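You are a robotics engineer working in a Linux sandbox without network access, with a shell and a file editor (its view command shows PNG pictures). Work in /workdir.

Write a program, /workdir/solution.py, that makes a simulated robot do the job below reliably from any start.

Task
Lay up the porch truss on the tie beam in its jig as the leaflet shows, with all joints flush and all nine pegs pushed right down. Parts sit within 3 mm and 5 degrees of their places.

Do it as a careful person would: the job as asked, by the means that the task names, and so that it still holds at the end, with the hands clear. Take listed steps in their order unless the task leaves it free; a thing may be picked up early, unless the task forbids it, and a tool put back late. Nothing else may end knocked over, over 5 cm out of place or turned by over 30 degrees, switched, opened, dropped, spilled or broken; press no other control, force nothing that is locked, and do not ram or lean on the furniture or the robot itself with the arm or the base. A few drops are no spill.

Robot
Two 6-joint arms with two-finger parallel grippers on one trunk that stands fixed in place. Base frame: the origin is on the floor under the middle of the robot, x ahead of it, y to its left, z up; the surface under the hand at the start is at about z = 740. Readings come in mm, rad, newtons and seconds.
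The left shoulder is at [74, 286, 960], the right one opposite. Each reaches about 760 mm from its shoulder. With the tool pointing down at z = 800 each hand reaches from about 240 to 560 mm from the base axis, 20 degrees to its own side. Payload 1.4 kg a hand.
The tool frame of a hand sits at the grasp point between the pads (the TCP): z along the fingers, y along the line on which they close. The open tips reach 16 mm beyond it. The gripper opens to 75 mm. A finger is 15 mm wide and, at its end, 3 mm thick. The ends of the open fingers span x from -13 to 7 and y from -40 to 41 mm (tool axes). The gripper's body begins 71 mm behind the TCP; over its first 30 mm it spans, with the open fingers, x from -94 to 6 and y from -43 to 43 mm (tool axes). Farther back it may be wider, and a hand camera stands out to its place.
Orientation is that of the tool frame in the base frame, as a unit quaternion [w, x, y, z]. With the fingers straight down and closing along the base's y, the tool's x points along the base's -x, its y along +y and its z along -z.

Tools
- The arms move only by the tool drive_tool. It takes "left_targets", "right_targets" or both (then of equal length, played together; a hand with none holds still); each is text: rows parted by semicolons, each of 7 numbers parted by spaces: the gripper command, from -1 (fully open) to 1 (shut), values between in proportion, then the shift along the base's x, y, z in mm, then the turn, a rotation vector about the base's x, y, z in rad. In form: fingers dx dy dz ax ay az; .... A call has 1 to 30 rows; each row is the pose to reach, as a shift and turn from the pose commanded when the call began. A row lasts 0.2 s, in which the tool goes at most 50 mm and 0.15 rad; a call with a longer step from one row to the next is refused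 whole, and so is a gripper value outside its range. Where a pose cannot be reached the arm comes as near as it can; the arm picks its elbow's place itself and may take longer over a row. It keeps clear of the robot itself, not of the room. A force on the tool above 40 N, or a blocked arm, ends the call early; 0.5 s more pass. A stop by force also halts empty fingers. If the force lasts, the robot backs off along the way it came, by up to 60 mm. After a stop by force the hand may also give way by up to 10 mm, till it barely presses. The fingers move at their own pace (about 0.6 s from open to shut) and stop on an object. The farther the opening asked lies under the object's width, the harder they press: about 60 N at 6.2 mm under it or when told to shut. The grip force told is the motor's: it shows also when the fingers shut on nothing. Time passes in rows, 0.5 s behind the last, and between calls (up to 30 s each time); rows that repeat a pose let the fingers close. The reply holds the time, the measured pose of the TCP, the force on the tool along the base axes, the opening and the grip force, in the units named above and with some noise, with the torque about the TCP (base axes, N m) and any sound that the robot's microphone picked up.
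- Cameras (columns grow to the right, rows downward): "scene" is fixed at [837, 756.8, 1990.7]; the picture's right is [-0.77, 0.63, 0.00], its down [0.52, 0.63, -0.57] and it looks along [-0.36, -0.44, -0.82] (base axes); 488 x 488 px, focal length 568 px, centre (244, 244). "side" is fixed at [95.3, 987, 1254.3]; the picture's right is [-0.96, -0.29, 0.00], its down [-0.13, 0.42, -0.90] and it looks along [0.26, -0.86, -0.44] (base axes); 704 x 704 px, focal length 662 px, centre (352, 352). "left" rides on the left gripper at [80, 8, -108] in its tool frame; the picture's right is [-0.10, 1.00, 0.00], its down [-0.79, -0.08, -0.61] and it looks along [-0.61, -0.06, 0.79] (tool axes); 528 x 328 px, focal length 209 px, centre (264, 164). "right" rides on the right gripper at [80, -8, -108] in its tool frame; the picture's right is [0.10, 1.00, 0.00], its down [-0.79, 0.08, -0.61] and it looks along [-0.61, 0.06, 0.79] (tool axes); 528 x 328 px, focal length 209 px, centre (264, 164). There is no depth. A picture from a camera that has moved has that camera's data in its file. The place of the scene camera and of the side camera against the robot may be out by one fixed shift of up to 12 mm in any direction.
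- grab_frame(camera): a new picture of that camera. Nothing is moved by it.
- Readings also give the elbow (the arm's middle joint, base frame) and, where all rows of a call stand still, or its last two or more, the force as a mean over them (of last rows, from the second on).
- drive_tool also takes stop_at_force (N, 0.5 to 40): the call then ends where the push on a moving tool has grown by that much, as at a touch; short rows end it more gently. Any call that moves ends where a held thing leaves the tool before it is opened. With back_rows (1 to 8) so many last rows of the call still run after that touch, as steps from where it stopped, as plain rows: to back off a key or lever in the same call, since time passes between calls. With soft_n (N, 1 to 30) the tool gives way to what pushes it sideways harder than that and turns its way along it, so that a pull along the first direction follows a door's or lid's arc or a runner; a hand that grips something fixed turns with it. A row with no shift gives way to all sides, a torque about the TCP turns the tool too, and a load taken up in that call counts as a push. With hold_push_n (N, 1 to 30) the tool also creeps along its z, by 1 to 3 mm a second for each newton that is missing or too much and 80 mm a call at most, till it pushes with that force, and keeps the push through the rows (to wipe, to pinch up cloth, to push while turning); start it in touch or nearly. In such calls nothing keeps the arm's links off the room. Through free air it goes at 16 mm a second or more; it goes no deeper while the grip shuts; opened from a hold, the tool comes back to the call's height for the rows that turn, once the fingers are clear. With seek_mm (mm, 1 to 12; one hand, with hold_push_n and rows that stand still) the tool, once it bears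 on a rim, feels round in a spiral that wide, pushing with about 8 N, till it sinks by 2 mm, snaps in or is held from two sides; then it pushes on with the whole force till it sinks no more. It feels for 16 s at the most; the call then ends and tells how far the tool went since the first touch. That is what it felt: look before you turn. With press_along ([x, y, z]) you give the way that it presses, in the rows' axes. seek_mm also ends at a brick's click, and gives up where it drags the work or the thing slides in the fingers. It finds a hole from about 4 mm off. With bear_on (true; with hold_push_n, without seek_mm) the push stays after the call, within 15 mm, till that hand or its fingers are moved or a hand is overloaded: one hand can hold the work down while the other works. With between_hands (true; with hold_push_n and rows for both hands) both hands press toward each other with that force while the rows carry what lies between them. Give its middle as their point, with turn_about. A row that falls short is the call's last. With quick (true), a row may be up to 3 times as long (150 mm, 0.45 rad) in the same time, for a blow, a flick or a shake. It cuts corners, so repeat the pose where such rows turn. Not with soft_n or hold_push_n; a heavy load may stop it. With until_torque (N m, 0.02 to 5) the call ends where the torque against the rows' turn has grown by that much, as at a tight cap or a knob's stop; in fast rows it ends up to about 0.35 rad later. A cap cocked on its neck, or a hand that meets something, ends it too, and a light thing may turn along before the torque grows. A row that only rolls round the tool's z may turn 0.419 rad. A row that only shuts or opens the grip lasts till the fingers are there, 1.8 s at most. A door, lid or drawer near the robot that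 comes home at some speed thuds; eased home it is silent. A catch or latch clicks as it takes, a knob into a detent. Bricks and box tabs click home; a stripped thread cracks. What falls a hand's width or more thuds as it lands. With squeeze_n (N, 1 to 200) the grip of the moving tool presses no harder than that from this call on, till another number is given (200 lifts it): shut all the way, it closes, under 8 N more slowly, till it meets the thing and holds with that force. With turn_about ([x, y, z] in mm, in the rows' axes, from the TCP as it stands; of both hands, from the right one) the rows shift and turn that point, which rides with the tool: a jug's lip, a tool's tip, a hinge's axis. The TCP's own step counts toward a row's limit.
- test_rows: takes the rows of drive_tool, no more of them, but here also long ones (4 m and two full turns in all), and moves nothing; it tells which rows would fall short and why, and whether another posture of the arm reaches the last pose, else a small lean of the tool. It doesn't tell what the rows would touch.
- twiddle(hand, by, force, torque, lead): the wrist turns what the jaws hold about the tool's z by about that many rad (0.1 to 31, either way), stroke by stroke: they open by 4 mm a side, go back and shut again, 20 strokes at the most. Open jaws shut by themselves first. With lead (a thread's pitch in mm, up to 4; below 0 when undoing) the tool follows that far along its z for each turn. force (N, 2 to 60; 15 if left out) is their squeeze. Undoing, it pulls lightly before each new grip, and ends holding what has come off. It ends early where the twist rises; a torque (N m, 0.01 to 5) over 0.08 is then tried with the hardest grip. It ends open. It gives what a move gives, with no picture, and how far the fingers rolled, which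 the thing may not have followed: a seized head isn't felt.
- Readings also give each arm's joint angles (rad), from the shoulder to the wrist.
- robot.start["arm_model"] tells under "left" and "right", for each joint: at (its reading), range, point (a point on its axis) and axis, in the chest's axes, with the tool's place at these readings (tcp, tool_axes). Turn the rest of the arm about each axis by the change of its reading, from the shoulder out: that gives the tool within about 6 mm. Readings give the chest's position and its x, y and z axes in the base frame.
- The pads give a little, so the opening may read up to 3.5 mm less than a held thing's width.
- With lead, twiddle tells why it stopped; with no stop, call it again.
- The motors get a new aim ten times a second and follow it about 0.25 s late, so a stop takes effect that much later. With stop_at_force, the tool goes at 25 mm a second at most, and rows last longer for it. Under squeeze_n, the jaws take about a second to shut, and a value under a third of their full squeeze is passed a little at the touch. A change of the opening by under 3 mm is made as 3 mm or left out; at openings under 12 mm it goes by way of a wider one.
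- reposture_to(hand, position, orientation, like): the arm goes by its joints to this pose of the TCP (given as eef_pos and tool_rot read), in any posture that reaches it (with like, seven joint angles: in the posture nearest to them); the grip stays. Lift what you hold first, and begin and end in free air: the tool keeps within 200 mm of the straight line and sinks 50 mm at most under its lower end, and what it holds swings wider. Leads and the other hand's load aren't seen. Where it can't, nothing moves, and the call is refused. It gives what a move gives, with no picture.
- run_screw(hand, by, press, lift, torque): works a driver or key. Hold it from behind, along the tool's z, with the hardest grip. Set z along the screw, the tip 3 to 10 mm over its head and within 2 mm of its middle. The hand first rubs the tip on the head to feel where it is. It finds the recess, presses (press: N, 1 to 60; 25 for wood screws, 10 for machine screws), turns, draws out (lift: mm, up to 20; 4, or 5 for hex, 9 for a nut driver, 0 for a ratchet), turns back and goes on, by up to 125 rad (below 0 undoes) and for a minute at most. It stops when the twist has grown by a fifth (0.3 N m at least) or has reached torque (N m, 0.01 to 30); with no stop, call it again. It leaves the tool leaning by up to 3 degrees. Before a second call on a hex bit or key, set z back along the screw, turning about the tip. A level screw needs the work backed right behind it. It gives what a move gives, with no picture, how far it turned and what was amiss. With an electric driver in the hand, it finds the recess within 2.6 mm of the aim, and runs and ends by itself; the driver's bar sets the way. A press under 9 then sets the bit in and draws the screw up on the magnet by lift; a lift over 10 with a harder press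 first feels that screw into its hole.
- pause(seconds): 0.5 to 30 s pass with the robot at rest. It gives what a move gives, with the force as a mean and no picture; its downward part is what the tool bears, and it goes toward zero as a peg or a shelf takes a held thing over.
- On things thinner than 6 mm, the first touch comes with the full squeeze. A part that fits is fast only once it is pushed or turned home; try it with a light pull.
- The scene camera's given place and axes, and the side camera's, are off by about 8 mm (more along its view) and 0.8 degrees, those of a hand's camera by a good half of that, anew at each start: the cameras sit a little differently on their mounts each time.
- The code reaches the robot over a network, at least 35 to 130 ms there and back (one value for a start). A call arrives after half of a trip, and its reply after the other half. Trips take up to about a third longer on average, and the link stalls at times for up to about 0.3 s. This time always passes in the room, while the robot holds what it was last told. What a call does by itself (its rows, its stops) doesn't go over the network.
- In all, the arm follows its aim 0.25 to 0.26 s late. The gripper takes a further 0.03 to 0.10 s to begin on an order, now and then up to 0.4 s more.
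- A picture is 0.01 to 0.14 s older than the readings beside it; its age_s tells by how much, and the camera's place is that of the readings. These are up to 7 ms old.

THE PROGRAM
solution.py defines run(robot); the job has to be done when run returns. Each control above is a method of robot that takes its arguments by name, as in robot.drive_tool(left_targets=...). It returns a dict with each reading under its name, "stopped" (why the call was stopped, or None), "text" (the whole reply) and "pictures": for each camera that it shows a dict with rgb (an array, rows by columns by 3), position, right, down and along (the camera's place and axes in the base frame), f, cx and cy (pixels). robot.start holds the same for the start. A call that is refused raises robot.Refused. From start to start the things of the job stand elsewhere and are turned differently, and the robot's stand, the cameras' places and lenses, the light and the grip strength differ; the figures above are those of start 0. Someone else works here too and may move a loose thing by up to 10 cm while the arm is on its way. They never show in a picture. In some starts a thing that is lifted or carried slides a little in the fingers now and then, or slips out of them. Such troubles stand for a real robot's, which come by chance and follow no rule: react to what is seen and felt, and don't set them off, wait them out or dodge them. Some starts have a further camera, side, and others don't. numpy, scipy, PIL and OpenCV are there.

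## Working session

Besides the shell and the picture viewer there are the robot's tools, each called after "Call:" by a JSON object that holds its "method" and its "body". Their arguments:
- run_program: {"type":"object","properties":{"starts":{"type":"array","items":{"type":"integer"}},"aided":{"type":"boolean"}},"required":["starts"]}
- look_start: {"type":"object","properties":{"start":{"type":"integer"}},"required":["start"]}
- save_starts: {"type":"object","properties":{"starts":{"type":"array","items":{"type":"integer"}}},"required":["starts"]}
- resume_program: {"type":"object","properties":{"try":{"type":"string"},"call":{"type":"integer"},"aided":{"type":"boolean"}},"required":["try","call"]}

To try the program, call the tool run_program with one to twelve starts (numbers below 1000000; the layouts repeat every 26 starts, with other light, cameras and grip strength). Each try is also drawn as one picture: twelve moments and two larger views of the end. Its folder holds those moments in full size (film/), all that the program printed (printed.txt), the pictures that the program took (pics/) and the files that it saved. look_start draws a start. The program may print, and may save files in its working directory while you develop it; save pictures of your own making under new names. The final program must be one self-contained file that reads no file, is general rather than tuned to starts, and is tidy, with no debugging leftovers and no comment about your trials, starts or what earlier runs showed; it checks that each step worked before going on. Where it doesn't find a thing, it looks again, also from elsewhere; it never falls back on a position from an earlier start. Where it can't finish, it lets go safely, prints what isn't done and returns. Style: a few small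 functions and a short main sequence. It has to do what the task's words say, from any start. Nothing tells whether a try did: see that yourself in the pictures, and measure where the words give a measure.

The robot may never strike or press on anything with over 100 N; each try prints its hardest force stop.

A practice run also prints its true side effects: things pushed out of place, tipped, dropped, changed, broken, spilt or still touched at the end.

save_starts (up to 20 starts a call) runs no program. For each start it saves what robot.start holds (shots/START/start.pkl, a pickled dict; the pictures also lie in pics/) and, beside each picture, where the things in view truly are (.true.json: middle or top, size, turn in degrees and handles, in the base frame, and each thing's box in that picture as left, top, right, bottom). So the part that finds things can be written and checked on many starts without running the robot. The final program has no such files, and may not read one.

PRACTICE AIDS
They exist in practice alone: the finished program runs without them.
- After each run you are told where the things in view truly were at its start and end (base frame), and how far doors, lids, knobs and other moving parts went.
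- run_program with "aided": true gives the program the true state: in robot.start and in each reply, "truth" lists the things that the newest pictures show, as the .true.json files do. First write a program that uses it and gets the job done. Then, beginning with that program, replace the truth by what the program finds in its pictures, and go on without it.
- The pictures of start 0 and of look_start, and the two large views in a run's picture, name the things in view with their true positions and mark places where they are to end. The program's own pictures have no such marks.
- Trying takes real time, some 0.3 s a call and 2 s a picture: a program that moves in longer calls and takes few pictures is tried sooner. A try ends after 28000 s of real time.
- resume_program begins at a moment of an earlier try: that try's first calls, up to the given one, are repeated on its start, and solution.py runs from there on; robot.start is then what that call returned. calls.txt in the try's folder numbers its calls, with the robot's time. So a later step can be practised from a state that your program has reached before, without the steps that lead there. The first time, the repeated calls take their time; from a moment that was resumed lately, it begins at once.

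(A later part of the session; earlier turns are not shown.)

```bash
cd /workdir && cat src/a_shapes.py src/b_sight.py
```

```text
"""Lay up the porch truss in its jig: king post, rafters, struts, cleats, then nine pegs.

Lengths are in mm and angles in rad; a pose is a 4 x 4 matrix. The timbers are drawn in the truss's own
axes (origin under the tie beam's middle hole, x to the apex, y to the left), so that a timber is in
its place when its pose equals the jig's.
"""
from functools import lru_cache
from itertools import islice, product

import cv2
import numpy as np
from numpy.linalg import inv, norm, solve
from scipy.spatial.transform import Rotation

R2 = np.sqrt(2)
UP = np.array([0, 0, 1.])
TABLE, BOARD, THICK = 740., 9., 30.


# ---------------------------------------------------------------- poses

def pose(at=(0, 0, 0), turn=(0, 0, 0)):
    m = np.eye(4)
    m[:3, :3], m[:3, 3] = cv2.Rodrigues(np.array(turn, float))[0], at
    return m


def apply(m, points):
    return np.asarray(points, float) @ m[:3, :3].T + m[:3, 3]


def nudged(m, step, pivot=None):
    """The pose shifted by step[:3] and turned by step[3:] about the pivot."""
    pivot = m[:3, 3] if pivot is None else pivot
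    return pose(pivot + step[:3], step[3:]) @ pose(-pivot) @ m


def step_to(m, goal, pivot=None):
    """The step that nudges a pose onto the goal."""
    pivot = m[:3, 3] if pivot is None else pivot
    change = goal @ inv(m)
    return np.r_[apply(change, pivot) - pivot, cv2.Rodrigues(change[:3, :3])[0][:, 0]]


def raised(m, height):
    return pose(UP * height) @ m


def hand_pose(at, facing, lean=0., roll=0.):
    """Fingers down, the camera behind them as seen along `facing`; their tips swung ahead and to the left."""
    return pose(at, UP * facing) @ pose(turn=(roll, 0, 0)) @ pose(turn=(0, np.pi - lean, 0))


def heading(m):
    return np.arctan2(m[1, 0], m[0, 0])


def facing_of(tool):
    return np.arctan2(-tool[0, 1], tool[1, 1])


def wrapped(angle):
    return (angle + np.pi) % (2 * np.pi) - np.pi


# ---------------------------------------------------------------- shapes

def circle(x, y, radius, count=16):
    return [(x + radius * np.cos(a), y + radius * np.sin(a)) for a in np.arange(count) * 2 * np.pi / count]


class Shape:
    """A solid made of upright prisms (outline, bottom, top), with points along its edges and hole rims.

    A hold is a way to take it: (x, y, direction along the pads, width, depth of the fingertips, cost)."""
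    CELL = .4

    def __init__(self, prisms, holes=(), holds=(), radius=0):
        self.prisms, self.holes, self.holds, self.radius = prisms, holes, holds, radius
        corners = np.array([(*p, z) for outline, *ends in prisms for p in outline for z in ends], float)
        self.low, self.high = corners.min(0), corners.max(0)
        self.middle = (self.low + self.high) / 2
        self.levels = np.unique(corners[:, 2])
        columns, rows = ((self.high - self.low)[:2] / self.CELL).astype(int) + 10
        self.filled = np.zeros((len(self.levels) + 1, rows, columns), np.uint8)
        for outline, bottom, top in prisms:
            cells = np.round(((outline - self.low[:2]) / self.CELL + 4.5) * 16).astype(np.int32)
            for k in np.flatnonzero((self.levels > bottom) & (self.levels <= top)):
                cv2.fillPoly(self.filled[k], [cells], 1, shift=4)
        self.points, self.tangents = self.trace()

    def inside(self, points):
        cell = ((points[..., :2] - self.low[:2]) / self.CELL + 5).astype(int)
        cell = np.clip(cell, 0, np.array(self.filled.shape[:0:-1]) - 1)
        return self.filled[np.searchsorted(self.levels, points[..., 2]), cell[..., 1], cell[..., 0]] > 0

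    def trace(self):
        def sample(lines):
            rows = [(*(a + (b - a) * t), *((b - a) / norm(b - a))) for a, b in np.array(lines, float)
                    for n in [max(1, int(norm(b - a) / 2.5))] for t in (np.arange(n) + .5) / n]
            return np.hsplit(np.reshape(rows, (-1, 6)), 2)

        def ring(outline, z):
            return [((*a, z), (*b, z)) for a, b in zip(outline, outline[1:] + outline[:1])]

        flat, along = sample([line for outline, *ends in self.prisms for z in ends for line in ring(outline, z)])
        across = np.cross(along, UP)
        edge = sum(self.inside(flat + .8 * (i * across + j * UP)) for i, j in product((1, -1), repeat=2)) % 2 == 1
        upright, up = sample([((*p, bottom), (*p, top)) for outline, bottom, top in self.prisms for p in outline])
        around = sum(self.inside(upright + (*p, 0)) for p in circle(0, 0, 2, 24))
        corner = (abs(around - 12) > 1) & (around < 22) & (self.radius == 0)
        rims, round_ = sample([line for x, y, z in self.holes for line in ring(circle(x, y, 6.5, 24), z)])
        return np.r_[flat[edge], upright[corner], rims], np.r_[along[edge], up[corner], round_]

    def edges(self, eye):
        """Edge points and their directions; for a round shape also its outline as seen from the eye."""
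        if not self.radius:
            return self.points, self.tangents
        side = np.cross(eye, UP) / norm(eye[:2]) * self.radius
        lines = np.array([s * side + z * UP for s in (1, -1) for z in np.arange(PEG_TIP, PEG_LENGTH, 1.5)])
        return np.r_[self.points, lines], np.r_[self.tangents, np.tile(UP, (len(lines), 1))]

    def hides(self, points, eye):
        ray = (eye - points) / norm(eye - points, axis=1, keepdims=True)
        ray /= np.maximum(abs(ray[:, 2:]), .35)
        reach = np.array([1.2, 2.5, 4.5, 7, 10, 14, 18, 23, 28, 34, 42, 52])[:, None]
        return self.inside(points[:, None] + ray[:, None] * reach).any(1)

    def mirrored(self):
        return Shape(mirror(self.prisms), [(x, -y, z) for x, y, z in self.holes],
                     [(x, -y, -direction, *rest) for x, y, direction, *rest in self.holds])


def mirror(prisms):
    return [([(x, -y) for x, y in outline], bottom, top) for outline, bottom, top in prisms]


def both_sides(half):
    return half + [(x, -y) for x, y in half[::-1] if y]


def box(x0, x1, y0, y1):
    return [(x0, y0), (x1, y0), (x1, y1), (x0, y1)]


def on_rafter(along, out):
    """A point given along the left rafter from its foot hole, and outward from its middle line."""
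    return (along + out) / R2, 230 + (out - along) / R2


PEG_LENGTH, PEG_TIP = 55., 6.
LOWER, UPPER = (0, 15), (15, THICK)
TIE_HALF = [([(-19, 27.5), (19, 27.5), (19, 183.4), (-19, 221.4)], *UPPER),
            ([(-19, 276.6), (19, 238.6), (19, 292), (-19, 292)], *UPPER),
            (box(19.5, 37.4, 118.2, 161.8), 0, 12), (box(-37.4, -19.5, 118.2, 161.8), 0, 12)]
JIG = Shape(TIE_HALF + mirror(TIE_HALF) + [(box(-19, 19, -292, 292), *LOWER),
                                           (both_sides([(-62, 312), (0, 312), (288, 24)]), -BOARD, 0)],
            [(0, 0, 15), (0, 230, 15), (0, -230, 15)])
POST_FOOT, POST_HEAD = [(-46, 14.6), (-33.6, 27)], [(266, 27), (284, 0)]
POST = Shape([(both_sides(POST_FOOT + [(57.3, 27), (30.3, 0)]), *UPPER),
              (both_sides([(73.7, 0), (100.7, 27), (175.5, 27), (202.5, 0)]), *UPPER),
              (both_sides([(257.5, 0), (230.5, 27)] + POST_HEAD), *UPPER),
              (both_sides(POST_FOOT + [(-19.5, 27)]), *LOWER), (both_sides([(19.5, 27)] + POST_HEAD), *LOWER)],
             [(0, 0, THICK), (66, 14, 15), (66, -14, 15), (216, 14, 15), (216, -14, 15)],
             [(x, 0, 0, 54, 21, cost) for x, cost in ((125, 0), (160, .5))])
SOCKET = [on_rafter(133.4 + s, out) for s, out in ((8.5, 19), (12.5, 6.5), (-12.5, 6.5), (-8.5, 19))]
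TAIL = [on_rafter(-52, 19), on_rafter(-52, -19)]
RAFTER = Shape([(TAIL + [on_rafter(183.9, -19), on_rafter(183.9, 19)] + SOCKET, *UPPER),
                ([on_rafter(214.9, 19), on_rafter(214.9, -19), (202.8, .35), (256.5, .35)], *UPPER),
                (TAIL + [(-19.5, 222.6), (-19.5, 276.4)], *LOWER),
                ([(19.5, 237.4), (19.5, 183.6), (175.7, 27.4), (229.5, 27.4)] + SOCKET, *LOWER)],
               [(0, 230, THICK), (216, 14, THICK), (141, 89, 15)],
               [(*on_rafter(s, 0), -np.pi / 4, 38, 21, cost) for s, cost in ((160, 0), (108, .5), (70, 2))])
STRUT = Shape([([(31.3, .4), (73.5, .4), on_rafter(214.3, 18.9), on_rafter(184.5, 18.9)], *UPPER),
               ([(58.4, 27.5), (100.6, 27.5), on_rafter(214.3, -19.5), on_rafter(184.5, -19.5)], *LOWER)],
              [(66, 14, THICK), (141, 89, THICK)],
              [(52 + t / R2, t / R2, np.pi / 4, 30, 16, cost) for t, cost in ((84, 0), (50, 1), (110, 1))])
CLEAT = Shape([(both_sides([(-12.4, 11.8), (0, 7.7), (0, 20.9), (24.4, 13)]), 0, THICK)],
              holds=[(6, 0, np.pi / 2, 36.8, 12, 0), (0, 0, 0, 41.8, 18, 2)])
RACK = Shape([(box(-56, 56, -56, 56), 0, 32)])
LEAFLET = Shape([(box(0, 6, -210, 210), -2, 0)])
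PEG = Shape([(circle(0, 0, 6.1), PEG_TIP, PEG_LENGTH)], radius=6,
            holds=[(0, 0, direction, 12, 18, 0) for direction in np.arange(8) * np.pi / 8])


# ---------------------------------------------------------------- sight

# A finger's outline as its own camera sees it: tool x, distance out from the pad, tool z.
FINGER = np.array([(-40.3, 1.4, -26), (-8.1, -.2, 11.5), (5.3, 0, 15.6), (6.4, 2.6, 15.2), (6.8, 7.4, -12.5),
                   (6.9, 17.5, -37)])
STAND_FRONT, STAND_SIDE, STAND_TOP = 170., 455., 872.


class Thing:
    """A part with its pose: in the base frame, or in the tool frame of the arm that holds it."""

    def __init__(self, name, shape):
        self.name, self.shape, self.pose, self.holder = name, shape, None, None

    def place(self):
        return self.holder.tool() @ self.pose if self.holder else self.pose

    def middle(self):
        return apply(self.place(), self.shape.middle)


class View:
    """One picture from a hand's camera."""

    def __init__(self, picture, opening):
        self.image = cv2.GaussianBlur(picture['rgb'].astype(np.float32) ** 1.5 / 16, (0, 0), .6)
        self.focal, self.centre = picture['f'], np.array([picture['cx'], picture['cy']])
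        self.camera, self.opening = pose(picture['position']), opening
        self.camera[:3, :3] = Rotation.from_matrix(
            np.transpose([picture[axis] for axis in ('right', 'down', 'along')])).as_matrix()

    def project(self, points):
        """Pixels of points that are given in the camera's axes."""
        return points[..., :2] / np.maximum(points[..., 2:], 1) * self.focal + self.centre

    def at(self, pixels, image=None):
        pixels = (pixels - .5).astype(np.float32)
        return cv2.remap(self.image if image is None else image, pixels[..., 0], pixels[..., 1], cv2.INTER_LINEAR)

    def mask_gripper(self, mount):
        self.free = np.zeros(self.image.shape[:2], np.uint8)
        self.free[3:-3, 3:-3] = 1
        finger = np.r_[FINGER, [(7, 29, -50), (7, 29, -62), (-80, 1, -62)]] + (0, self.opening / 2, 0)
        body = [(8, y * (self.opening / 2 + 29), z) for y in (1, -1) for z in (-58, -70)]
        for part in (finger, finger * (1, -1, 1), body + [(8, y, -100) for y in (50, -50)]):
            outline = cv2.convexHull(self.project(apply(inv(mount), part)).astype(np.int32))
            cv2.fillPoly(self.free, [outline], 0)
            cv2.polylines(self.free, [outline], True, 0, 6)

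    def takes_in(self, points, camera):
        """Which points of the base frame are in the picture, near enough and clear of the gripper and the stand."""
        ray = camera[:3, 3] - points
        at_stand = points + ray * (STAND_TOP - points[..., 2:]) / ray[..., 2:]
        hidden = (at_stand[..., 0] < STAND_FRONT + 8) & (abs(at_stand[..., 1]) < STAND_SIDE + 8)
        seen = apply(inv(camera), points)
        free = self.at(self.project(seen).reshape(len(seen), -1, 2), self.free).reshape(hidden.shape) > 0
        return free & ~hidden & (seen[..., 2] > 30) & (norm(ray, axis=-1) < 520)

    def worth(self, points, camera):
        """How many of the points a picture takes in, and from how near."""
        return np.mean(self.takes_in(points, camera)) ** 2 / norm(points - camera[:3, 3], axis=1).mean()

    def match(self, points, tangents, reach):
        """Look across each edge point for an edge in the picture.

        Gives its offset in pixels, its weight, and the pixels it moves for a mm that the point moves."""
        pixels = self.project(points)
        along = self.project(points + tangents) - pixels
        length = norm(along, axis=1, keepdims=True)
        along, across = along / length, along[:, ::-1] * (1, -1) / length
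        offsets = np.arange(-np.ceil(reach) - 1.5, np.ceil(reach) + 1.6, .5)
        line = pixels[:, None] + offsets[:, None] * across[:, None]
        profile = sum(self.at(line + k * along[:, None]) for k in (-1, 0, 1)) / 3
        slope = norm(profile[:, 2:] - profile[:, :-2], axis=2)
        before, peak, after = slope[:, :-2], slope[:, 1:-1], slope[:, 2:]
        contrast = peak / (1.5 * norm(profile[:, 2:-2], axis=2) + 16)
        where = offsets[2:-2] + .25 * (before - after) / np.minimum(before - 2 * peak + after, -1e-6)
        weight = np.where((peak >= before) & (peak > after) & (contrast > .04), contrast / (contrast + .12), 0)
        best = np.arange(len(points)), np.argmax(weight * np.exp(-1.4 * (where / reach) ** 2), 1)
        gain = np.c_[across, -(across * points[:, :2]).sum(1) / points[:, 2]] * self.focal / points[:, 2:]
        return where[best], weight[best] * np.minimum(1, length[:, 0]), gain


def robust_step(slopes, offsets, weights, reach, prior, pull):
    """Least squares with a prior, in which matches that disagree with the rest lose their say."""
    step = np.zeros(slopes.shape[1])
    for share in (1.3, 1, .7, .5, .5):
        say = weights * np.maximum(0, 1 - ((offsets - slopes @ step) / max(1.2, reach * share)) ** 2) ** 2
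        say = say * min(1, (2.5 / reach) ** 2)
        known = slopes.T @ (slopes * say[:, None])
        step = solve(known + prior, slopes.T @ (say * offsets) + pull)
    return step, known


def visible_edges(view, camera, things, places):
    """For each thing, those of its edge points that nothing hides from the camera."""
    eye, found = camera[:3, 3], {}
    for thing in things:
        points, tangents = thing.shape.edges(apply(inv(places[thing]), eye))
        there = apply(places[thing], points)
        keep = view.takes_in(there, camera)
        for other, place in places.items():
            local = apply(inv(place), there)
            near = keep & (norm(local - np.clip(local, other.shape.low, other.shape.high), axis=1) < 110)
            keep[near] = ~other.shape.hides(local[near], apply(inv(place), eye))
        if keep.sum() >= 12:
            found[thing] = points[keep], tangents[keep]
    return found


class Fit:
    """The camera's pose and those of some things, fitted to the edges in one picture.

    `change` holds a step for the tool and one for each thing; `spread` is its covariance beforehand."""

    def __init__(self, view, arm, things, others, spread, change, reaches):
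        self.things, self.change, prior = things, change.copy(), inv(spread)
        self.known, self.support, self.count = prior * 0, {}, {}
        expected = arm.true(view.read)
        for k, reach in enumerate(reaches):
            tool = nudged(expected, self.change[:6])
            camera, places = tool @ arm.mount, {other: other.place() for other in others}
            for thing, step in zip(things, self.change[6:].reshape(-1, 6)):
                own = nudged(thing.pose, step, apply(thing.pose, thing.shape.middle))
                places[thing] = tool @ own if thing.holder else own
            if k in (0, len(reaches) - 3):
                self.edges = visible_edges(view, camera, things, places)
            if not self.edges:
                break
            rows = [self.rows(view, tool, camera, thing, places[thing], reach) for thing in self.edges]
            step, self.known = robust_step(*map(np.concatenate, zip(*rows)), reach, prior, -prior @ self.change)
            self.change += step
            for thing, (slopes, offsets, weights) in zip(self.edges, rows):
                agrees = np.exp(-(offsets - slopes @ step) ** 2)
                self.support[thing], self.count[thing] = np.mean(agrees * (weights > 0)), len(offsets)
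        self.camera, self.places = camera, places
        self.confirmed = [thing for thing in self.edges if self.support[thing] > .58]
        self.good = [thing for thing in self.edges if self.support[thing] > .72]
        self.score = (sum(self.count[t] * (self.support[t] - .4) for t in self.edges)
                      - self.change @ prior @ self.change / 2)

    def rows(self, view, tool, camera, thing, place, reach):
        points, tangents = self.edges[thing]
        seen = inv(camera) @ place
        offsets, weights, gain = view.match(apply(seen, points), tangents @ seen[:3, :3].T, reach)
        slopes, column = np.zeros((len(points), len(self.change))), 6 + 6 * self.things.index(thing)
        gain, there = gain @ camera[:3, :3].T, apply(place, points)
        turning = np.cross(there - apply(place, thing.shape.middle), gain)
        if thing.holder:
            slopes[:, column:column + 6] = np.c_[gain @ tool[:3, :3], turning @ tool[:3, :3]]
        else:
            slopes[:, column:column + 6] = np.c_[gain, turning]
            slopes[:, :6] = -np.c_[gain, np.cross(there - tool[:3, 3], gain)]
        return slopes, offsets, weights


def find_mount(views, mount):
    """Where the camera truly sits on the hand, from the outline of the open fingers."""
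    view = views[0]
    view_image, view.image = view.image, np.percentile([v.image for v in views], 85, axis=0).astype(np.float32)
    lines = [(a, b, side) for side in (1, -1) for f in [(FINGER + (0, view.opening / 2, 0)) * (1, side, 1)]
             for a, b in zip(f, f[1:])]
    points, tangents = np.hsplit(np.array([(*(a + (b - a) * t), *((b - a) / norm(b - a) * side))
                                           for a, b, side in lines for n in [int(norm(b - a) / 1.5) + 1]
                                           for t in (np.arange(n) + .5) / n]), 2)
    seen = apply(inv(mount), points)
    along = view.project(seen + tangents @ mount[:3, :3]) - view.project(seen)
    across = 2 * along[:, ::-1] * (1, -1) / norm(along, axis=1, keepdims=True)
    shifts = np.mgrid[-18:19:1.3, -12:13:1., -20:21:1.3].reshape(3, -1).T
    pixels = view.project(seen - (shifts @ mount[:3, :3])[:, None])
    light = np.log(cv2.GaussianBlur(view.image.mean(2), (0, 0), 1) + 6) / 1.5
    contrast = np.clip(view.at(pixels + across, light) - view.at(pixels - across, light), -.4, .4).mean(1)
    nominal, mount = mount, pose(shifts[np.argmax(abs(contrast))]) @ mount
    prior = np.diag(np.repeat([8, .004], 3) ** -2.)
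    for reach in (3, 2, 2):
        offsets, weights, gain = view.match(apply(inv(mount), points), tangents @ mount[:3, :3], reach)
        gain = gain @ mount[:3, :3].T
        slopes = -np.c_[gain, np.cross(points - mount[:3, 3], gain)]
        mount = nudged(mount, robust_step(slopes, offsets, 4 * weights, reach, prior, prior @ step_to(mount, nominal))[0])
    view.image = view_image
    return mount


class Mosaic:
    """The edges in some pictures, laid on a level plane as a complex map whose angle is twice their direction."""

    def __init__(self, views, height, low, high, cell=3.):
        grid = np.dstack(np.meshgrid(*(np.arange(a, b, cell / 2) for a, b in zip(low, high)), [height]))
        field, cover = 0, 1e-3
        for view in views:
            seen = apply(inv(view.camera), grid)
            light = np.log(view.at(view.project(seen)) + 8) / cell
            edges = ((np.gradient(light, axis=1) + 1j * np.gradient(light, axis=0)) ** 2).mean(2)
            weight = view.takes_in(grid, view.camera) * (200 / norm(seen, axis=2)) ** 4
            field, cover = field - weight * edges / (abs(edges) + .03 ** 2), cover + weight
        field = np.dstack([(field / cover).real, (field / cover).imag]).astype(np.float32)
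        self.field, self.grid = cv2.GaussianBlur(field, (0, 0), 1.5)[::2, ::2], grid[::2, ::2]
        self.views, self.cell = views, cell

    def places(self, shape, allowed=True, turn_range=np.pi, count=5):
        """The poses on the floor z = 0 at which the top edges of a shape show best."""
        top = (shape.points[:, 2] == shape.high[2]) | (shape.points[:, 2] == 0) & (shape is JIG)
        points, tangents = (shape.points[top] - shape.middle) @ (1, 1j, 0), shape.tangents[top] @ (1, 1j, 0)
        half = int(abs(points).max() / self.cell) + 2
        field, best, best_turn = np.pad(self.field, ((half, half), (half, half), (0, 0))), -1, 0
        for turn in np.arange(-turn_range, turn_range, min(.1, 2 / half, turn_range / 3)):
            cells = np.round(points * np.exp(1j * turn) / self.cell) + half * (1 + 1j)
            kernel = np.zeros((2 * half + 1,) * 2, np.complex64)
            np.add.at(kernel, (cells.imag.astype(int), cells.real.astype(int)), (tangents * np.exp(1j * turn)) ** 2)
            score = cv2.matchTemplate(field, np.dstack([kernel.real, kernel.imag]), cv2.TM_CCORR) * allowed
            best, best_turn = np.maximum(best, score), np.where(score > best, turn, best_turn)
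        peaks = zip(*np.nonzero((best == cv2.dilate(best, np.ones((7, 7)))) & (best > 0)))
        return [pose(self.grid[peak] * (1, 1, 0), UP * best_turn[peak]) @ pose(-shape.middle * (1, 1, 0))
                for peak in sorted(peaks, key=lambda peak: -best[peak])[:count]]
```

```bash
cd /workdir && cat src/c_arm.py src/d_scene.py
```

```text
# ---------------------------------------------------------------- arms

AXES = np.array([(0, 0, 1), (0, 1, 0), (0, 1, 0), (0, 1, 0), (1, 0, 0), (0, 0, 1.)])
LINKS = np.array([(20, 0, 0), (0, 0, 264), (0, 0, 252.2), (0, 0, 73.8), (0, 0, 166.7), (43.2, 0, 0)])
LIMITS = np.array([(-2.5, 2.5), (-1.53, 2.05), (0, 2.81), (-1.29, 1.776), (-1.53, 1.53), (-2.059, 2.059)])
FULL_OPENING = 75.


class Trouble(Exception):
    """A step did not work."""


class Arm:
    """An arm, with what is known of how its true pose departs from its readings."""

    def __init__(self, robot, name):
        self.robot, self.name, self.side = robot, name, 1 if name == 'left' else -1
        self.base = np.array([60, 300 * self.side, 960.])
        self.note(robot.start)
        self.nominal_mount = self.mount = inv(self.read) @ View(robot.start['pictures'][name], 0).camera
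        self.faults, self.play, self.grip, self.load = np.zeros(17), np.zeros(6), FULL_OPENING, None

    def note(self, reply):
        self.read = pose(reply[self.name + '_eef_pos'],
                         Rotation.from_quat(np.roll(reply[self.name + '_tool_rot'], -1)).as_rotvec())
        self.opening, self.force = reply[self.name + '_width'], np.array(reply[self.name + '_ft_force'])

    def chain(self, joints):
        frames = [pose(self.base)]
        for axis, angle, link in zip(AXES, joints, LINKS):
            frames.append(frames[-1] @ pose(turn=axis * angle) @ pose(link))
        return frames

    def joints(self, tool):
        """Joint angles for a tool pose; beyond the reach, the elbow's is the shortfall, below zero."""
        wrist = apply(tool, -LINKS[4] - LINKS[5]) - self.base
        swing = np.arctan2(wrist[1], wrist[0])
        out = np.array([np.cos(swing), np.sin(swing), 0])
        pitch = np.arctan2(tool[:3, 2] @ out, tool[2, 2]) % (2 * np.pi)
        far, high = wrist @ out - 20 - 73.8 * np.sin(pitch), wrist[2] - 73.8 * np.cos(pitch)
        bend = (far ** 2 + high ** 2 - 264 ** 2 - 252.2 ** 2) / (2 * 264 * 252.2)
        elbow = np.arccos(max(bend, -1)) if bend < 1 else 1 - bend
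        shoulder = np.arctan2(far, high) - np.arctan2(252.2 * np.sin(elbow), 264 + 252.2 * np.cos(elbow))
        x, y, _ = (out * np.cos(pitch) - UP * np.sin(pitch)) @ tool[:3, :3]
        return np.array([swing, shoulder, elbow, pitch - shoulder - elbow,
                         np.arcsin(tool[:3, 2] @ np.cross(out, UP)), np.arctan2(-y, x)])

    def leverage(self, read):
        """How errors of the six joints, of the base's tilt, of the hand's place and of the base's move the tool."""
        frames = np.array(self.chain(self.joints(read)))
        axes = np.r_[np.einsum('nij,nj->ni', frames[:6, :3, :3], AXES), np.eye(2, 3), read[:3, :3].T]
        pivots = np.r_[frames[:6, :3, 3], [self.base] * 2, [read[:3, 3]] * 3]
        return np.r_[np.c_[np.cross(axes, read[:3, 3] - pivots), axes], np.c_[read[:3, :3].T, np.zeros((3, 3))],
                     np.eye(3, 6)].T

    def true(self, read):
        return nudged(read, self.leverage(read) @ self.faults)

    def tool(self):
        """The tool's true pose, with the play that the last picture showed."""
        return nudged(self.true(self.read), self.play)

    def reading_for(self, tool):
        return nudged(tool, -self.leverage(tool) @ self.faults - self.play)

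    def slack(self, tool):
        """How far the nearest joint is from its end at this true pose."""
        joints = self.joints(self.reading_for(tool))
        return min(*(joints - LIMITS[:, 0] - (0, 0, .2, 0, 0, 0)), *(LIMITS[:, 1] - joints))

    def send(self, steps, **how):
        """Play steps that count from the pose last commanded; tells why the robot stopped early, if it did."""
        rows = ';'.join(' '.join(f'{v:.4f}' for v in (1 - 2 * self.grip / FULL_OPENING, *step)) for step in steps)
        reply = self.robot.drive_tool(**{self.name + '_targets': rows}, **how)
        self.note(reply)
        return reply['stopped']

    def follow(self, path, **how):
        """Go along true poses. What the hand had fallen short of its last command is made up on the way."""
        readings = [self.reading_for(tool) for tool in path]
        for k in range(0, len(path), 22):
            if stopped := self.send([step_to(self.read, reading) for reading in readings[k:k + 22]], **how):
                return stopped

    def arc(self, start, goal, inward=0., upward=0., pace=1.):
        """Poses along an arc about the arm's base, on which the wrist keeps within its range."""
        def polar(tool):
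            x, y = tool[:2, 3] - self.base[:2]
            swing = np.arctan2(y, x)
            return np.array([swing, np.hypot(x, y), tool[2, 3], swing + wrapped(facing_of(tool) - swing)])

        first, change = polar(start), polar(goal) - polar(start)
        tilt = step_to(start, pose(turn=-UP * change[3]) @ goal)[3:]
        length = norm(change[:3] * (first[1] + max(change[1], 0), 1, 1)) + 2 * np.hypot(inward, upward)
        count = int(max(length / 26, (abs(change[3]) + norm(tilt)) / .085) / pace) + 1
        path = []
        for t in (1 - np.cos(np.pi * np.arange(1, count + 1) / count)) / 2:
            swing, radius, z, _ = first + t * change + np.sqrt(4 * t * (1 - t)) * np.array([0, -inward, upward, 0])
            path.append(pose(turn=UP * t * change[3]) @ pose(turn=t * tilt) @ start)
            path[-1][:3, 3] = *(self.base[:2] + radius * np.array([np.cos(swing), np.sin(swing)])), z
        return path

    def station(self, swing, radius, z, lean=0., twist=0.):
        """A pose given about the arm's own base; a swing above zero is outward."""
        swing *= self.side
        at = *(self.base[:2] + radius * np.array([np.cos(swing), np.sin(swing)])), z
        return hand_pose(at, swing + twist * self.side, lean)

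    def picture(self):
        view = View(self.robot.grab_frame(camera=self.name)['pictures'][self.name], self.opening)
        view.arm, view.read = self, view.camera @ inv(self.nominal_mount)
        self.read = view.read
        view.camera = self.tool() @ self.mount
        view.mask_gripper(self.mount)
        return view


# ---------------------------------------------------------------- what is where

FAULT_DOUBT = np.array([.012, .02, .02, .03, .03, .05, .004, .012, .004, .004, .004, 2, 2, 3, 7, 4, 3])
PLAY_DOUBT = np.array([.003, .004, .004, .005, .007, .004, 0, 0, .001, .001, .001, .5, .5, .5, .3, .3, .3])
FINE, WIDE = (7, 5, 3, 2, 2), (20, 14, 10, 7, 5, 3, 2, 2)
CHANCE = np.random.default_rng(0)


def lying(shift, turn):
    """Doubt about a thing that lies flat."""
    return [shift, shift, .1, .001, .001, turn]


class Scene:
    """A Kalman filter over the arms' faults and the poses of all things."""

    def __init__(self, arms, things):
        self.arms, self.probe, self.leaflet = arms, Thing("probe", None), None
        self.things = things = things + [self.probe]
        sizes = [len(FAULT_DOUBT)] * len(arms) + [6] * len(things)
        self.slot = dict(zip(arms + things, np.split(np.arange(sum(sizes)), np.cumsum(sizes))))
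        self.spread = np.diag(np.r_[np.tile(FAULT_DOUBT, len(arms)), np.ones(6 * len(things))] ** 2)

    def put(self, thing, place, doubt, holder=None):
        """Start afresh on a thing, from this pose in the base frame."""
        thing.holder, thing.pose = holder, inv(holder.tool()) @ place if holder else place
        slot = self.slot[thing]
        self.spread[slot], self.spread[:, slot] = 0, 0
        self.loosen(thing, doubt)

    def loosen(self, thing, doubt):
        slot = self.slot[thing]
        self.spread[slot, slot] += np.square(doubt)

    def known(self):
        return [thing for thing in self.things if thing.pose is not None]

    def fit(self, arm, view, things, tries=1, reaches=FINE, start=None):
        """The best fit of a picture; what it does not confirm is tried again from elsewhere. Nothing is taken over."""
        lever = arm.leverage(view.read)
        link = np.zeros((6 + 6 * len(things), len(self.spread)))
        link[:6, self.slot[arm]] = lever
        for k, thing in enumerate(things):
            link[6 + 6 * k + np.arange(6), self.slot[thing]] = 1
        spread = link @ self.spread @ link.T
        spread[:6, :6] += lever * PLAY_DOUBT ** 2 @ lever.T
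        others = [thing for thing in self.known() if thing not in things]
        best = Fit(view, arm, things, others, spread, np.zeros(len(spread)) if start is None else start, reaches)
        for _ in range(tries - 1):
            if len(best.good) == len(best.edges):
                break
            keep = np.repeat([any(not t.holder for t in best.good)] + [t in best.good for t in things], 6)
            start = np.where(keep, best.change, np.linalg.cholesky(spread) @ CHANCE.normal(size=len(spread)))
            best = max(best, Fit(view, arm, things, others, spread, start, reaches), key=lambda fit: fit.score)
        best.link, best.spread = link, spread
        return best

    def study(self, arm, view, tries=4, reaches=FINE, start=None):
        """Take over what a picture confirms of the known things, and tell which those are."""
        things = self.known()
        fit = self.fit(arm, view, things, tries, reaches, start)
        if len(fit.confirmed) < len(fit.edges):
            start = fit.change[np.repeat([True] + [thing in fit.confirmed for thing in things], 6)]
            fit = self.fit(arm, view, [thing for thing in things if thing in fit.confirmed], 1, FINE[2:], start)
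        self.accept(arm, fit)
        view.camera, self.last = fit.camera, fit
        return fit.confirmed

    def look(self, arm):
        return self.study(arm, arm.picture())

    def check(self, views, shape, place, doubt, reaches=FINE):
        """How well the pictures bear out a shape near this pose, and the pose that they show."""
        probe, points = self.probe, apply(place, shape.points[::4])
        probe.shape = shape
        self.put(probe, place, doubt)
        nearest = sorted(views, key=lambda view: -view.worth(points, view.camera))[:3]
        fits = [self.fit(view.arm, view, [probe], 3, reaches) for view in nearest]
        probe.pose, counts = None, np.array([fit.count.get(probe, 0) for fit in fits])
        support = counts @ [fit.support.get(probe, 0) for fit in fits] / (counts.sum() + 20)
        return support, max(fits, key=lambda fit: fit.score).places[probe]

    def accept(self, arm, fit):
        prior = inv(fit.spread)
        gain = self.spread @ fit.link.T @ prior
        self.spread = self.spread - gain @ (fit.spread - inv(prior + fit.known)) @ gain.T
        self.spread = (self.spread + self.spread.T) / 2
        change = gain @ fit.change
        for owner, slot in self.slot.items():
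            if isinstance(owner, Arm):
                owner.faults = owner.faults + change[slot]
            elif owner.pose is not None:
                owner.pose = nudged(owner.pose, change[slot], apply(owner.pose, owner.shape.middle))
        arm.play = fit.change[:6] - fit.link[:6] @ change
```

```bash
cd /workdir && cat src/e_plan.py src/f_find.py src/g_job.py x1.py x2.py
```

```text
# ---------------------------------------------------------------- room to move

class Relief:
    """The heights of all that stands in the room, seen from above in cells of 1 mm."""
    CORNER, SIZE = np.array([-100, -1000]), (2000, 1100)

    def __init__(self, scene, without=()):
        blocks = [(box(-100, STAND_FRONT + 4, -STAND_SIDE - 4, STAND_SIDE + 4), STAND_TOP)]
        blocks += [(circle(60, y, 75), 1100) for y in (300, -300)]
        blocks += [(apply(scene.leaflet, [(*p, 0) for p in box(x - 3, 170, -218, 218)])[:, :2], TABLE + 1.73 * x + 9)
                   for x in range(0, 160, 5)]
        for thing in scene.known():
            if not thing.holder and thing not in without:
                for outline, *ends in thing.shape.prisms:
                    corners = apply(thing.pose, [(*p, z) for z in ends[::-1] for p in outline])
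                    flat = corners[:, :2].astype(np.float32)
                    upright = thing.pose[2, 2] > .998
                    blocks.append((flat[:len(outline)] if upright else cv2.convexHull(flat)[:, 0], corners[:, 2].max()))
        self.grown = {0: np.full(self.SIZE, TABLE, np.float32)}
        for outline, top in sorted(blocks, key=lambda block: block[1]):
            cv2.fillPoly(self.grown[0], [np.round((outline - self.CORNER) * 4).astype(np.int32)], float(top), shift=2)

    def under(self, points, margin=0):
        """The greatest height within the margin of each point."""
        if margin not in self.grown:
            disc = cv2.getStructuringElement(cv2.MORPH_ELLIPSE, (2 * margin + 1,) * 2)
            self.grown[margin] = cv2.dilate(self.grown[0], disc)
        cell = np.clip(points[..., :2] - self.CORNER + .5, 0, np.subtract(self.SIZE[::-1], 1)).astype(int)
        return self.grown[margin][cell[..., 1], cell[..., 0]]

    def headroom(self, points, margin):
        return (points[:, 2] - self.under(points, margin)).min()


@lru_cache
def hand_points(opening):
    """Points on the outside of the fingers, the gripper's body and the camera, in the tool frame."""
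    finger = [(x, side * (opening / 2 + out), z) for z in (16, 11, 6, 0, -6, -12, -20, -30, -45, -60)
              for x in np.linspace(max(-8.1 - .86 * (11.5 - z), -70), 7, 7) for side in (1, -1)
              for out in (0, np.interp(z, FINGER[:2:-1, 2], FINGER[:2:-1, 1], left=28))]
    body = [(x, y * half, z) for x in np.linspace(-96, 8, 8) for y in np.linspace(-1, 1, 7)
            for half, z in ((46, -70), (55, -100), (55, -150))]
    camera = [(86 + x, y, -116 + z) for x, z in circle(0, 0, 28) for y in (-26, -9, 9, 26)]
    return np.array(finger + body + camera)


class Grip:
    """A way for an arm to hold a thing; `tool` is the tool's pose in the thing's own axes."""

    def __init__(self, arm, shape, hold, turned, lean, roll):
        x, y, direction, self.width, depth, cost = hold
        self.arm, self.lean, self.roll, self.cost = arm, lean, roll, cost + 6 * lean ** 2 + 40 * roll ** 2
        tip = np.array([x, y, shape.high[2] - (17 if roll else depth)])
        self.tool, self.closed = (hand_pose(tip, direction + turned, lean, r) @ pose((0, 0, -15)) for r in (roll, 0))

    def rating(self, relief, place, gap, taking):
        """The cost of this grip on a thing at this pose, with so much gap at each finger."""
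        tool = place @ (self.tool if taking else self.closed)
        slack = min(self.arm.slack(raised(tool, height)) for height in (0, 60))
        if slack < .06:
            return np.inf
        points = apply(tool, hand_points(min(self.width + 2 * gap, FULL_OPENING)))
        tight = next((cost for margin, cost in ((7, 0), (4, .7), (2, 2)) if relief.headroom(points, margin) > 2), np.inf)
        return tight + 6 * max(0, .35 - slack) + self.cost / 2


def grips_on(arms, shape):
    return [Grip(arm, shape, *way) for arm in arms for way in
            product(shape.holds, (0, np.pi), (0, .15, .3, .45, .6, -.15, -.3), (0,) if shape.radius else (0, .17, -.17, .34, -.34))]


def resting_places(scene, relief, shape):
    """Level, free places between the two arms, the nearest to both first."""
    if shape.radius:
        return
    feet = shape.points[shape.points[:, 2] == 0]
    feet = (feet[::len(feet) // 12] + shape.middle * (1, 1, 0)) / 2
    for x, y in sorted(product(range(240, 520, 14), range(-150, 151, 14)), key=lambda p: np.hypot(p[0] - 60, abs(p[1]) + 300)):
        for turn in np.arange(16) * np.pi / 8:
            place = pose((x, y, 0), UP * turn) @ pose(-shape.middle * (1, 1, 0))
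            floor = relief.under(apply(place, shape.points[::2]), 7).max()
            if floor < TABLE + 42 and relief.under(apply(place, feet), 0).min() > floor - 1:
                yield raised(place, floor)


def plan(scene, thing, goal, spares=()):
    """The grip to take a thing with, and where to bring it: to the goal, or to where a better grip can be had."""
    relief, grips, round_ = Relief(scene, [thing]), grips_on(scene.arms, thing.shape), thing.shape.radius
    takes = {grip: grip.rating(relief, thing.pose, 7, True) for grip in grips}
    fits = {grip: grip.rating(relief, raised(goal, CLEAT_SHORT * (thing.shape is CLEAT)), 3, False) + grip.cost
            for grip in grips if grip.cost < 2.5}

    def twins(grip):
        return [g for g in fits if g is grip or round_ and (g.arm, g.lean) == (grip.arm, grip.lean)]

    options = [(takes[grip] + fits[twin], grip, twin, goal) for grip in fits for twin in twins(grip)]
    firsts, seconds = (sorted((g for g in cost if cost[g] < np.inf), key=cost.get)[:6] for cost in (takes, fits))
    if firsts and seconds and min(cost for cost, *_ in options) > takes[firsts[0]] + fits[seconds[0]] + RELAY_COST:
        for place in spares if round_ else islice(resting_places(scene, relief, thing.shape), 300):
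            first = min(((takes[g] + twin.rating(relief, place, 4, False), g, twin)
                         for g in firsts for twin in twins(g) or [g]), key=lambda option: option[0])
            if first[0] < np.inf:
                second = min(fits[g] + twin.rating(relief, place, 7, True) for g in seconds for twin in twins(g))
                options.append((first[0] + second + RELAY_COST, *first[1:], place))
    cost, grip, twin, place = min(options, key=lambda option: option[0])
    if cost == np.inf:
        raise Trouble(f'no way to bring the {thing.name} to its place')
    return grip, place @ twin.closed @ inv(grip.closed), place is goal


def travel(scene, arm, goal):
    """Lift clear, swing over on a way that is free, and come down to the goal."""
    relief, start = Relief(scene), arm.tool()
    points = np.vstack([hand_points(round(opening)) for opening in (arm.opening, max(arm.grip, 12))]
                       + [apply(arm.load.pose, arm.load.shape.points[::2])] if arm.load else
                       [hand_points(round(arm.opening)), hand_points(round(arm.grip))])
    ends = [next((raised(end, up) for up in range(0, 70, 5) if relief.headroom(apply(raised(end, up), points), 14) > 8),
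                 raised(end, 60)) for end in (start, goal)]

    def risk(way):
        path = arm.arc(*ends, *way, pace=.5)
        swept = np.vstack([apply(tool, points) for tool in path])
        room = sum(min(0, relief.headroom(swept, margin) - margin / 2) / margin ** 2 for margin in (4, 9, 16))
        return -room + 30 * max(0, .03 - min(map(arm.slack, path[1::3]))) + np.hypot(*way) * 1e-5

    ways = [(0, 0)] if risk((0, 0)) == 0 else product((0, 50, 110, -50), (0, 25, 55, 100, 150))
    path = arm.arc(*ends, *min(ways, key=risk))
    path = arm.arc(start, ends[0], pace=.6)[:99 * (ends[0][2, 3] > start[2, 3])] + path
    arm.play = np.zeros(6)
    if stopped := arm.follow(path + arm.arc(ends[1], goal, pace=.6)):
        raise Trouble(f'the {arm.name} arm was stopped on its way: {stopped}')


def lookout(scene, points, avoid=None):
    """The arm and pose from which these points are best seen."""
    relief, middle, options = Relief(scene), points.mean(0), []
    for arm, facing, back, z, lean in product(scene.arms, np.arange(12) * np.pi / 6, (-40, 20, 80, 160),
                                              (850, 900, 950), (-.12, .1, .35)):
        tool = hand_pose((*(middle[:2] - back * np.array([np.cos(facing), np.sin(facing)])), z), facing, lean)
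        if avoid is None or abs(wrapped(facing - facing_of(avoid))) > .9:
            options.append((arm.open_view.worth(points, tool @ arm.mount), arm, tool))
    for _, arm, tool in sorted(options, key=lambda option: -option[0]):
        if arm.slack(tool) > .1 and relief.headroom(apply(tool, hand_points(FULL_OPENING)), 16) > 20:
            return arm, tool
    raise Trouble('no place to look from')


RELAY_COST, CLEAT_SHORT = 3, 16


# ---------------------------------------------------------------- finding things

# Where each hand looks from at first: swing, radius, height, lean, twist. The last is also where it waits.
STATIONS = [(-.85, 330, 960, -.14, .6), (-.95, 380, 900, -.1, .3), (-.6, 340, 930, -.1, -.5), (-.55, 430, 900, 0, .2),
            (-.1, 430, 900, 0, 0), (-.2, 300, 960, -.14, 0), (.35, 290, 940, -.1, -1.7), (.3, 420, 900, 0, -.2),
            (0, 300, 940, -.1, 1.4), (.75, 400, 900, -.1, -.3), (.8, 330, 940, -.1, .6), (.95, 300, 950, -.1, 0)]
TABLE_AREA = np.array([150, -820]), np.array([800, 760])


def take_turn(scene, arm):
    """Get the other arm out of this one's way."""
    for other in scene.arms:
        wait = other.station(*STATIONS[-1])
        if other is not arm and norm(step_to(other.tool(), wait)[:3]) > 30:
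            travel(scene, other, wait)


def calibrate(scene, arm):
    """Look round with one hand, and learn from its fingers and from the jig where its camera truly is."""
    views, jig = [], scene.jig
    for station in STATIONS:
        arm.follow(arm.arc(arm.tool(), arm.station(*station)))
        views.append(arm.picture())
    arm.mount, arm.open_view = find_mount(views, arm.mount), views[0]
    for view in views:
        view.camera = view.read @ arm.mount
        view.mask_gripper(arm.mount)
    for first in views[:6]:
        places = Mosaic([first], TABLE + BOARD + THICK, (150, -560), (720, 560), 5.).places(JIG, turn_range=.25)
        support, place = max(((scene.check([first], JIG, place, lying(30, .05), WIDE)[0], place) for place in
                              (raised(place, TABLE + BOARD) for place in places)), key=lambda option: option[0])
        if support > .7:
            break
    else:
        raise Trouble('the jig was not found')
    if jig.pose is None:
        scene.put(jig, place, lying(30, .05))
    start = np.r_[step_to(first.read, jig.pose @ inv(place) @ first.read), np.zeros(6)]
    for view in sorted(views, key=lambda view: view is not first):
        scene.study(arm, view, 12, WIDE, start if view is first else None)
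    return views


def search(scene, mosaic, things, level=TABLE):
    """Which of these things the pictures show best where nothing else lies: (support, thing, pose)."""
    relief, found = Relief(scene, things), [(0, None, None)]
    allowed = abs(relief.under(mosaic.grid, 4) - level) < 11
    for thing in things:
        for place in mosaic.places(thing.shape, allowed):
            place = raised(place, relief.under(apply(place, thing.shape.middle)))
            support, place = scene.check(mosaic.views, thing.shape, place, rough(thing))
            found.append((support, thing, place))
    return max(found, key=lambda option: option[0])


def rough(thing):
    return lying(3, 4 / norm(thing.shape.high - thing.shape.low))


def close_views(scene, points):
    """Two pictures of these points from different sides."""
    views, tool = [], None
    for _ in range(2):
        arm, tool = lookout(scene, points, tool)
        take_turn(scene, arm)
        arm.grip = FULL_OPENING
        travel(scene, arm, tool)
        views.append(arm.picture())
        scene.study(arm, views[-1])
    return views


def survey(scene):
    """Find the jig, the leaflet and all the parts."""
    views = [view for arm in scene.arms for view in calibrate(scene, arm)]
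    foot = apply(scene.jig.pose, (385, 0, 0))[:2]
    scene.leaflet = raised(Mosaic(views, TABLE, foot - (45, 300), foot + (45, 300), 2.).places(LEAFLET, True, .09)[0], TABLE)
    mosaic = Mosaic(views, TABLE + THICK, *TABLE_AREA)
    for kind in ([scene.post], scene.rafters, [scene.rack], scene.struts, scene.cleats):
        while missing := list({thing.shape: thing for thing in kind if thing.pose is None}.values()):
            support, thing, place = search(scene, mosaic, missing)
            if support < .5:
                raise Trouble(f'the {missing[0].name} was not found')
            if kind is scene.struts:
                points = apply(place, thing.shape.points[::4])
                near = Mosaic(close_views(scene, points), TABLE + THICK, points[:, :2].min(0) - 30, points[:, :2].max(0) + 30)
                support, thing, place = search(scene, near, missing)
            scene.put(thing, place, rough(thing))
    for peg, at in zip(scene.pegs, product((-36, 0, 36), repeat=2)):
        scene.put(peg, scene.rack.pose @ pose((*at, 7.5)), lying(3, .001))
    for view in views:
        scene.study(view.arm, view)


# ---------------------------------------------------------------- taking and laying

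def new_scene(robot):
    jig, post, rack = Thing('jig', JIG), Thing('king post', POST), Thing('peg rack', RACK)
    rafters = [Thing('left rafter', RAFTER), Thing('right rafter', RAFTER.mirrored())]
    struts = [Thing('left strut', STRUT), Thing('right strut', STRUT.mirrored())]
    cleats, pegs = [Thing('cleat', CLEAT) for _ in range(2)], [Thing('peg', PEG) for _ in range(9)]
    scene = Scene([Arm(robot, 'left'), Arm(robot, 'right')], [jig, post, rack] + rafters + struts + cleats + pegs)
    scene.jig, scene.post, scene.rack, scene.rafters, scene.struts, scene.cleats, scene.pegs = (
        jig, post, rack, rafters, struts, cleats, pegs)
    return scene


def steer(scene, arm, thing, aim, within, rounds=4):
    """Look, and correct the tool toward aim(), till it is there."""
    for k in range(rounds + 1):
        if thing.holder:
            scene.loosen(thing, (.3, .05, .3, .001, .004, .001))
        if thing not in scene.look(arm):
            raise Trouble(f'the {thing.name} is not where it was')
        step = step_to(arm.tool(), aim())
        miss = norm(step[:3] * (1, 1, .4)) + norm(step[3:] * (.4, .4, 1)) * norm(thing.shape.high - thing.shape.low) / 2
        log('  steer', step * DEG, miss)
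        if miss < within or k == rounds:
            return miss
        arm.follow(arm.arc(arm.tool(), aim(), pace=.5))


def take(scene, thing, grip):
    arm = grip.arm
    take_turn(scene, arm)
    relief, tool = Relief(scene, [thing]), thing.pose @ grip.tool
    arm.grip = next((opening for opening in np.minimum(grip.width + np.array([22, 18]), FULL_OPENING)
                     if relief.headroom(apply(tool, hand_points(opening)), 5) > 2), min(grip.width + 14, FULL_OPENING))
    travel(scene, arm, raised(tool, 35))
    scene.loosen(thing, lying(1, .005))
    steer(scene, arm, thing, lambda: raised(thing.pose @ grip.tool, 35), 5)
    arm.follow(arm.arc(arm.tool(), thing.pose @ grip.tool, pace=.3))
    steer(scene, arm, thing, lambda: thing.pose @ grip.tool, 4, 2)
    arm.grip = 0
    arm.send([np.zeros(6)] * 4)
    log('closed', arm.opening, grip.width)
    if abs(arm.opening - grip.width + 1) > 4:
        raise Trouble(f'the fingers missed the {thing.name}')
    held = inv(grip.closed)
    off = step_to(held, inv(arm.tool()) @ thing.pose, np.array([0, 0, 10]))
    held = nudged(held, off * (1, 0, 1, 0, 1, 0), np.array([0, 0, 10]))
    scene.put(thing, arm.tool() @ held, (1, 1.5, 1, .015, .015, .015), arm)
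    arm.load = thing
    scene.look(arm)
def experiment(robot):
    scene = new_scene(robot)
    survey(scene); report(scene); log('leaflet', (inv(scene.jig.pose) @ scene.leaflet)[:2, 3]); save(scene, 'survey'); STATE['verbose'] = 1
    thing, goal = scene.post, scene.jig.pose
    grip, place, final = plan(scene, thing, goal); arm = grip.arm; log(arm.name, grip.lean, final)
    take(scene, thing, grip)
    aim = lambda h: (lambda: raised(scene.jig.pose, h) @ inv(thing.pose))
    travel(scene, arm, aim(38)())
    scene.loosen(thing, (1, .3, 1, .005, .03, .005))
    steer(scene, arm, thing, aim(38), 1)
    save(scene, 'hover')
def experiment(robot):
    scene = restore(robot, '/workdir/runs/008_start1/ck_survey.pkl'); arm = scene.arms[0]; jig = scene.jig.pose
    arm.grip = 0
    for X, Y in ((45, 80),):
        travel(scene, arm, hand_pose(apply(jig, (X, Y, 30)), -np.pi / 2))
        r0 = arm.read; cmd = np.zeros(6)
        def go(step, n=1, **k):
            nonlocal cmd
            step = np.array(step, float); cmd = cmd + step; st = arm.send([step] * n, **k)
            return step_to(r0, arm.read) * DEG
        def sweep(ax, ds):
            out = []
            for d in ds:
                e = go(np.eye(6)[ax] * d); out.append(f'{cmd[ax]:.0f}:{e[ax]:.1f}/{arm.force[ax]:.0f}')
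            log(ax, ' '.join(out), e)
        sweep(0, [-10, -6, -3, -3, -3, -3, 0, 0, -3, -3, 0, 0, 3, 3, 3, 3, 3, 16])
        sweep(2, [-10, -3, -3, -3, -3, 0, 0, -3, -3, -3, 0, 0, 3, 3, 3, 3, 3, 6])
        log('slide'); go([0, 0, -9, 0, 0, 0]); sweep(0, [2, 2, 2, 2, 2, -2, -2, -2, -2, -2]); sweep(1, [-2, -2, -2, -2, -2, 2, 2, 2, 2, 2])
```

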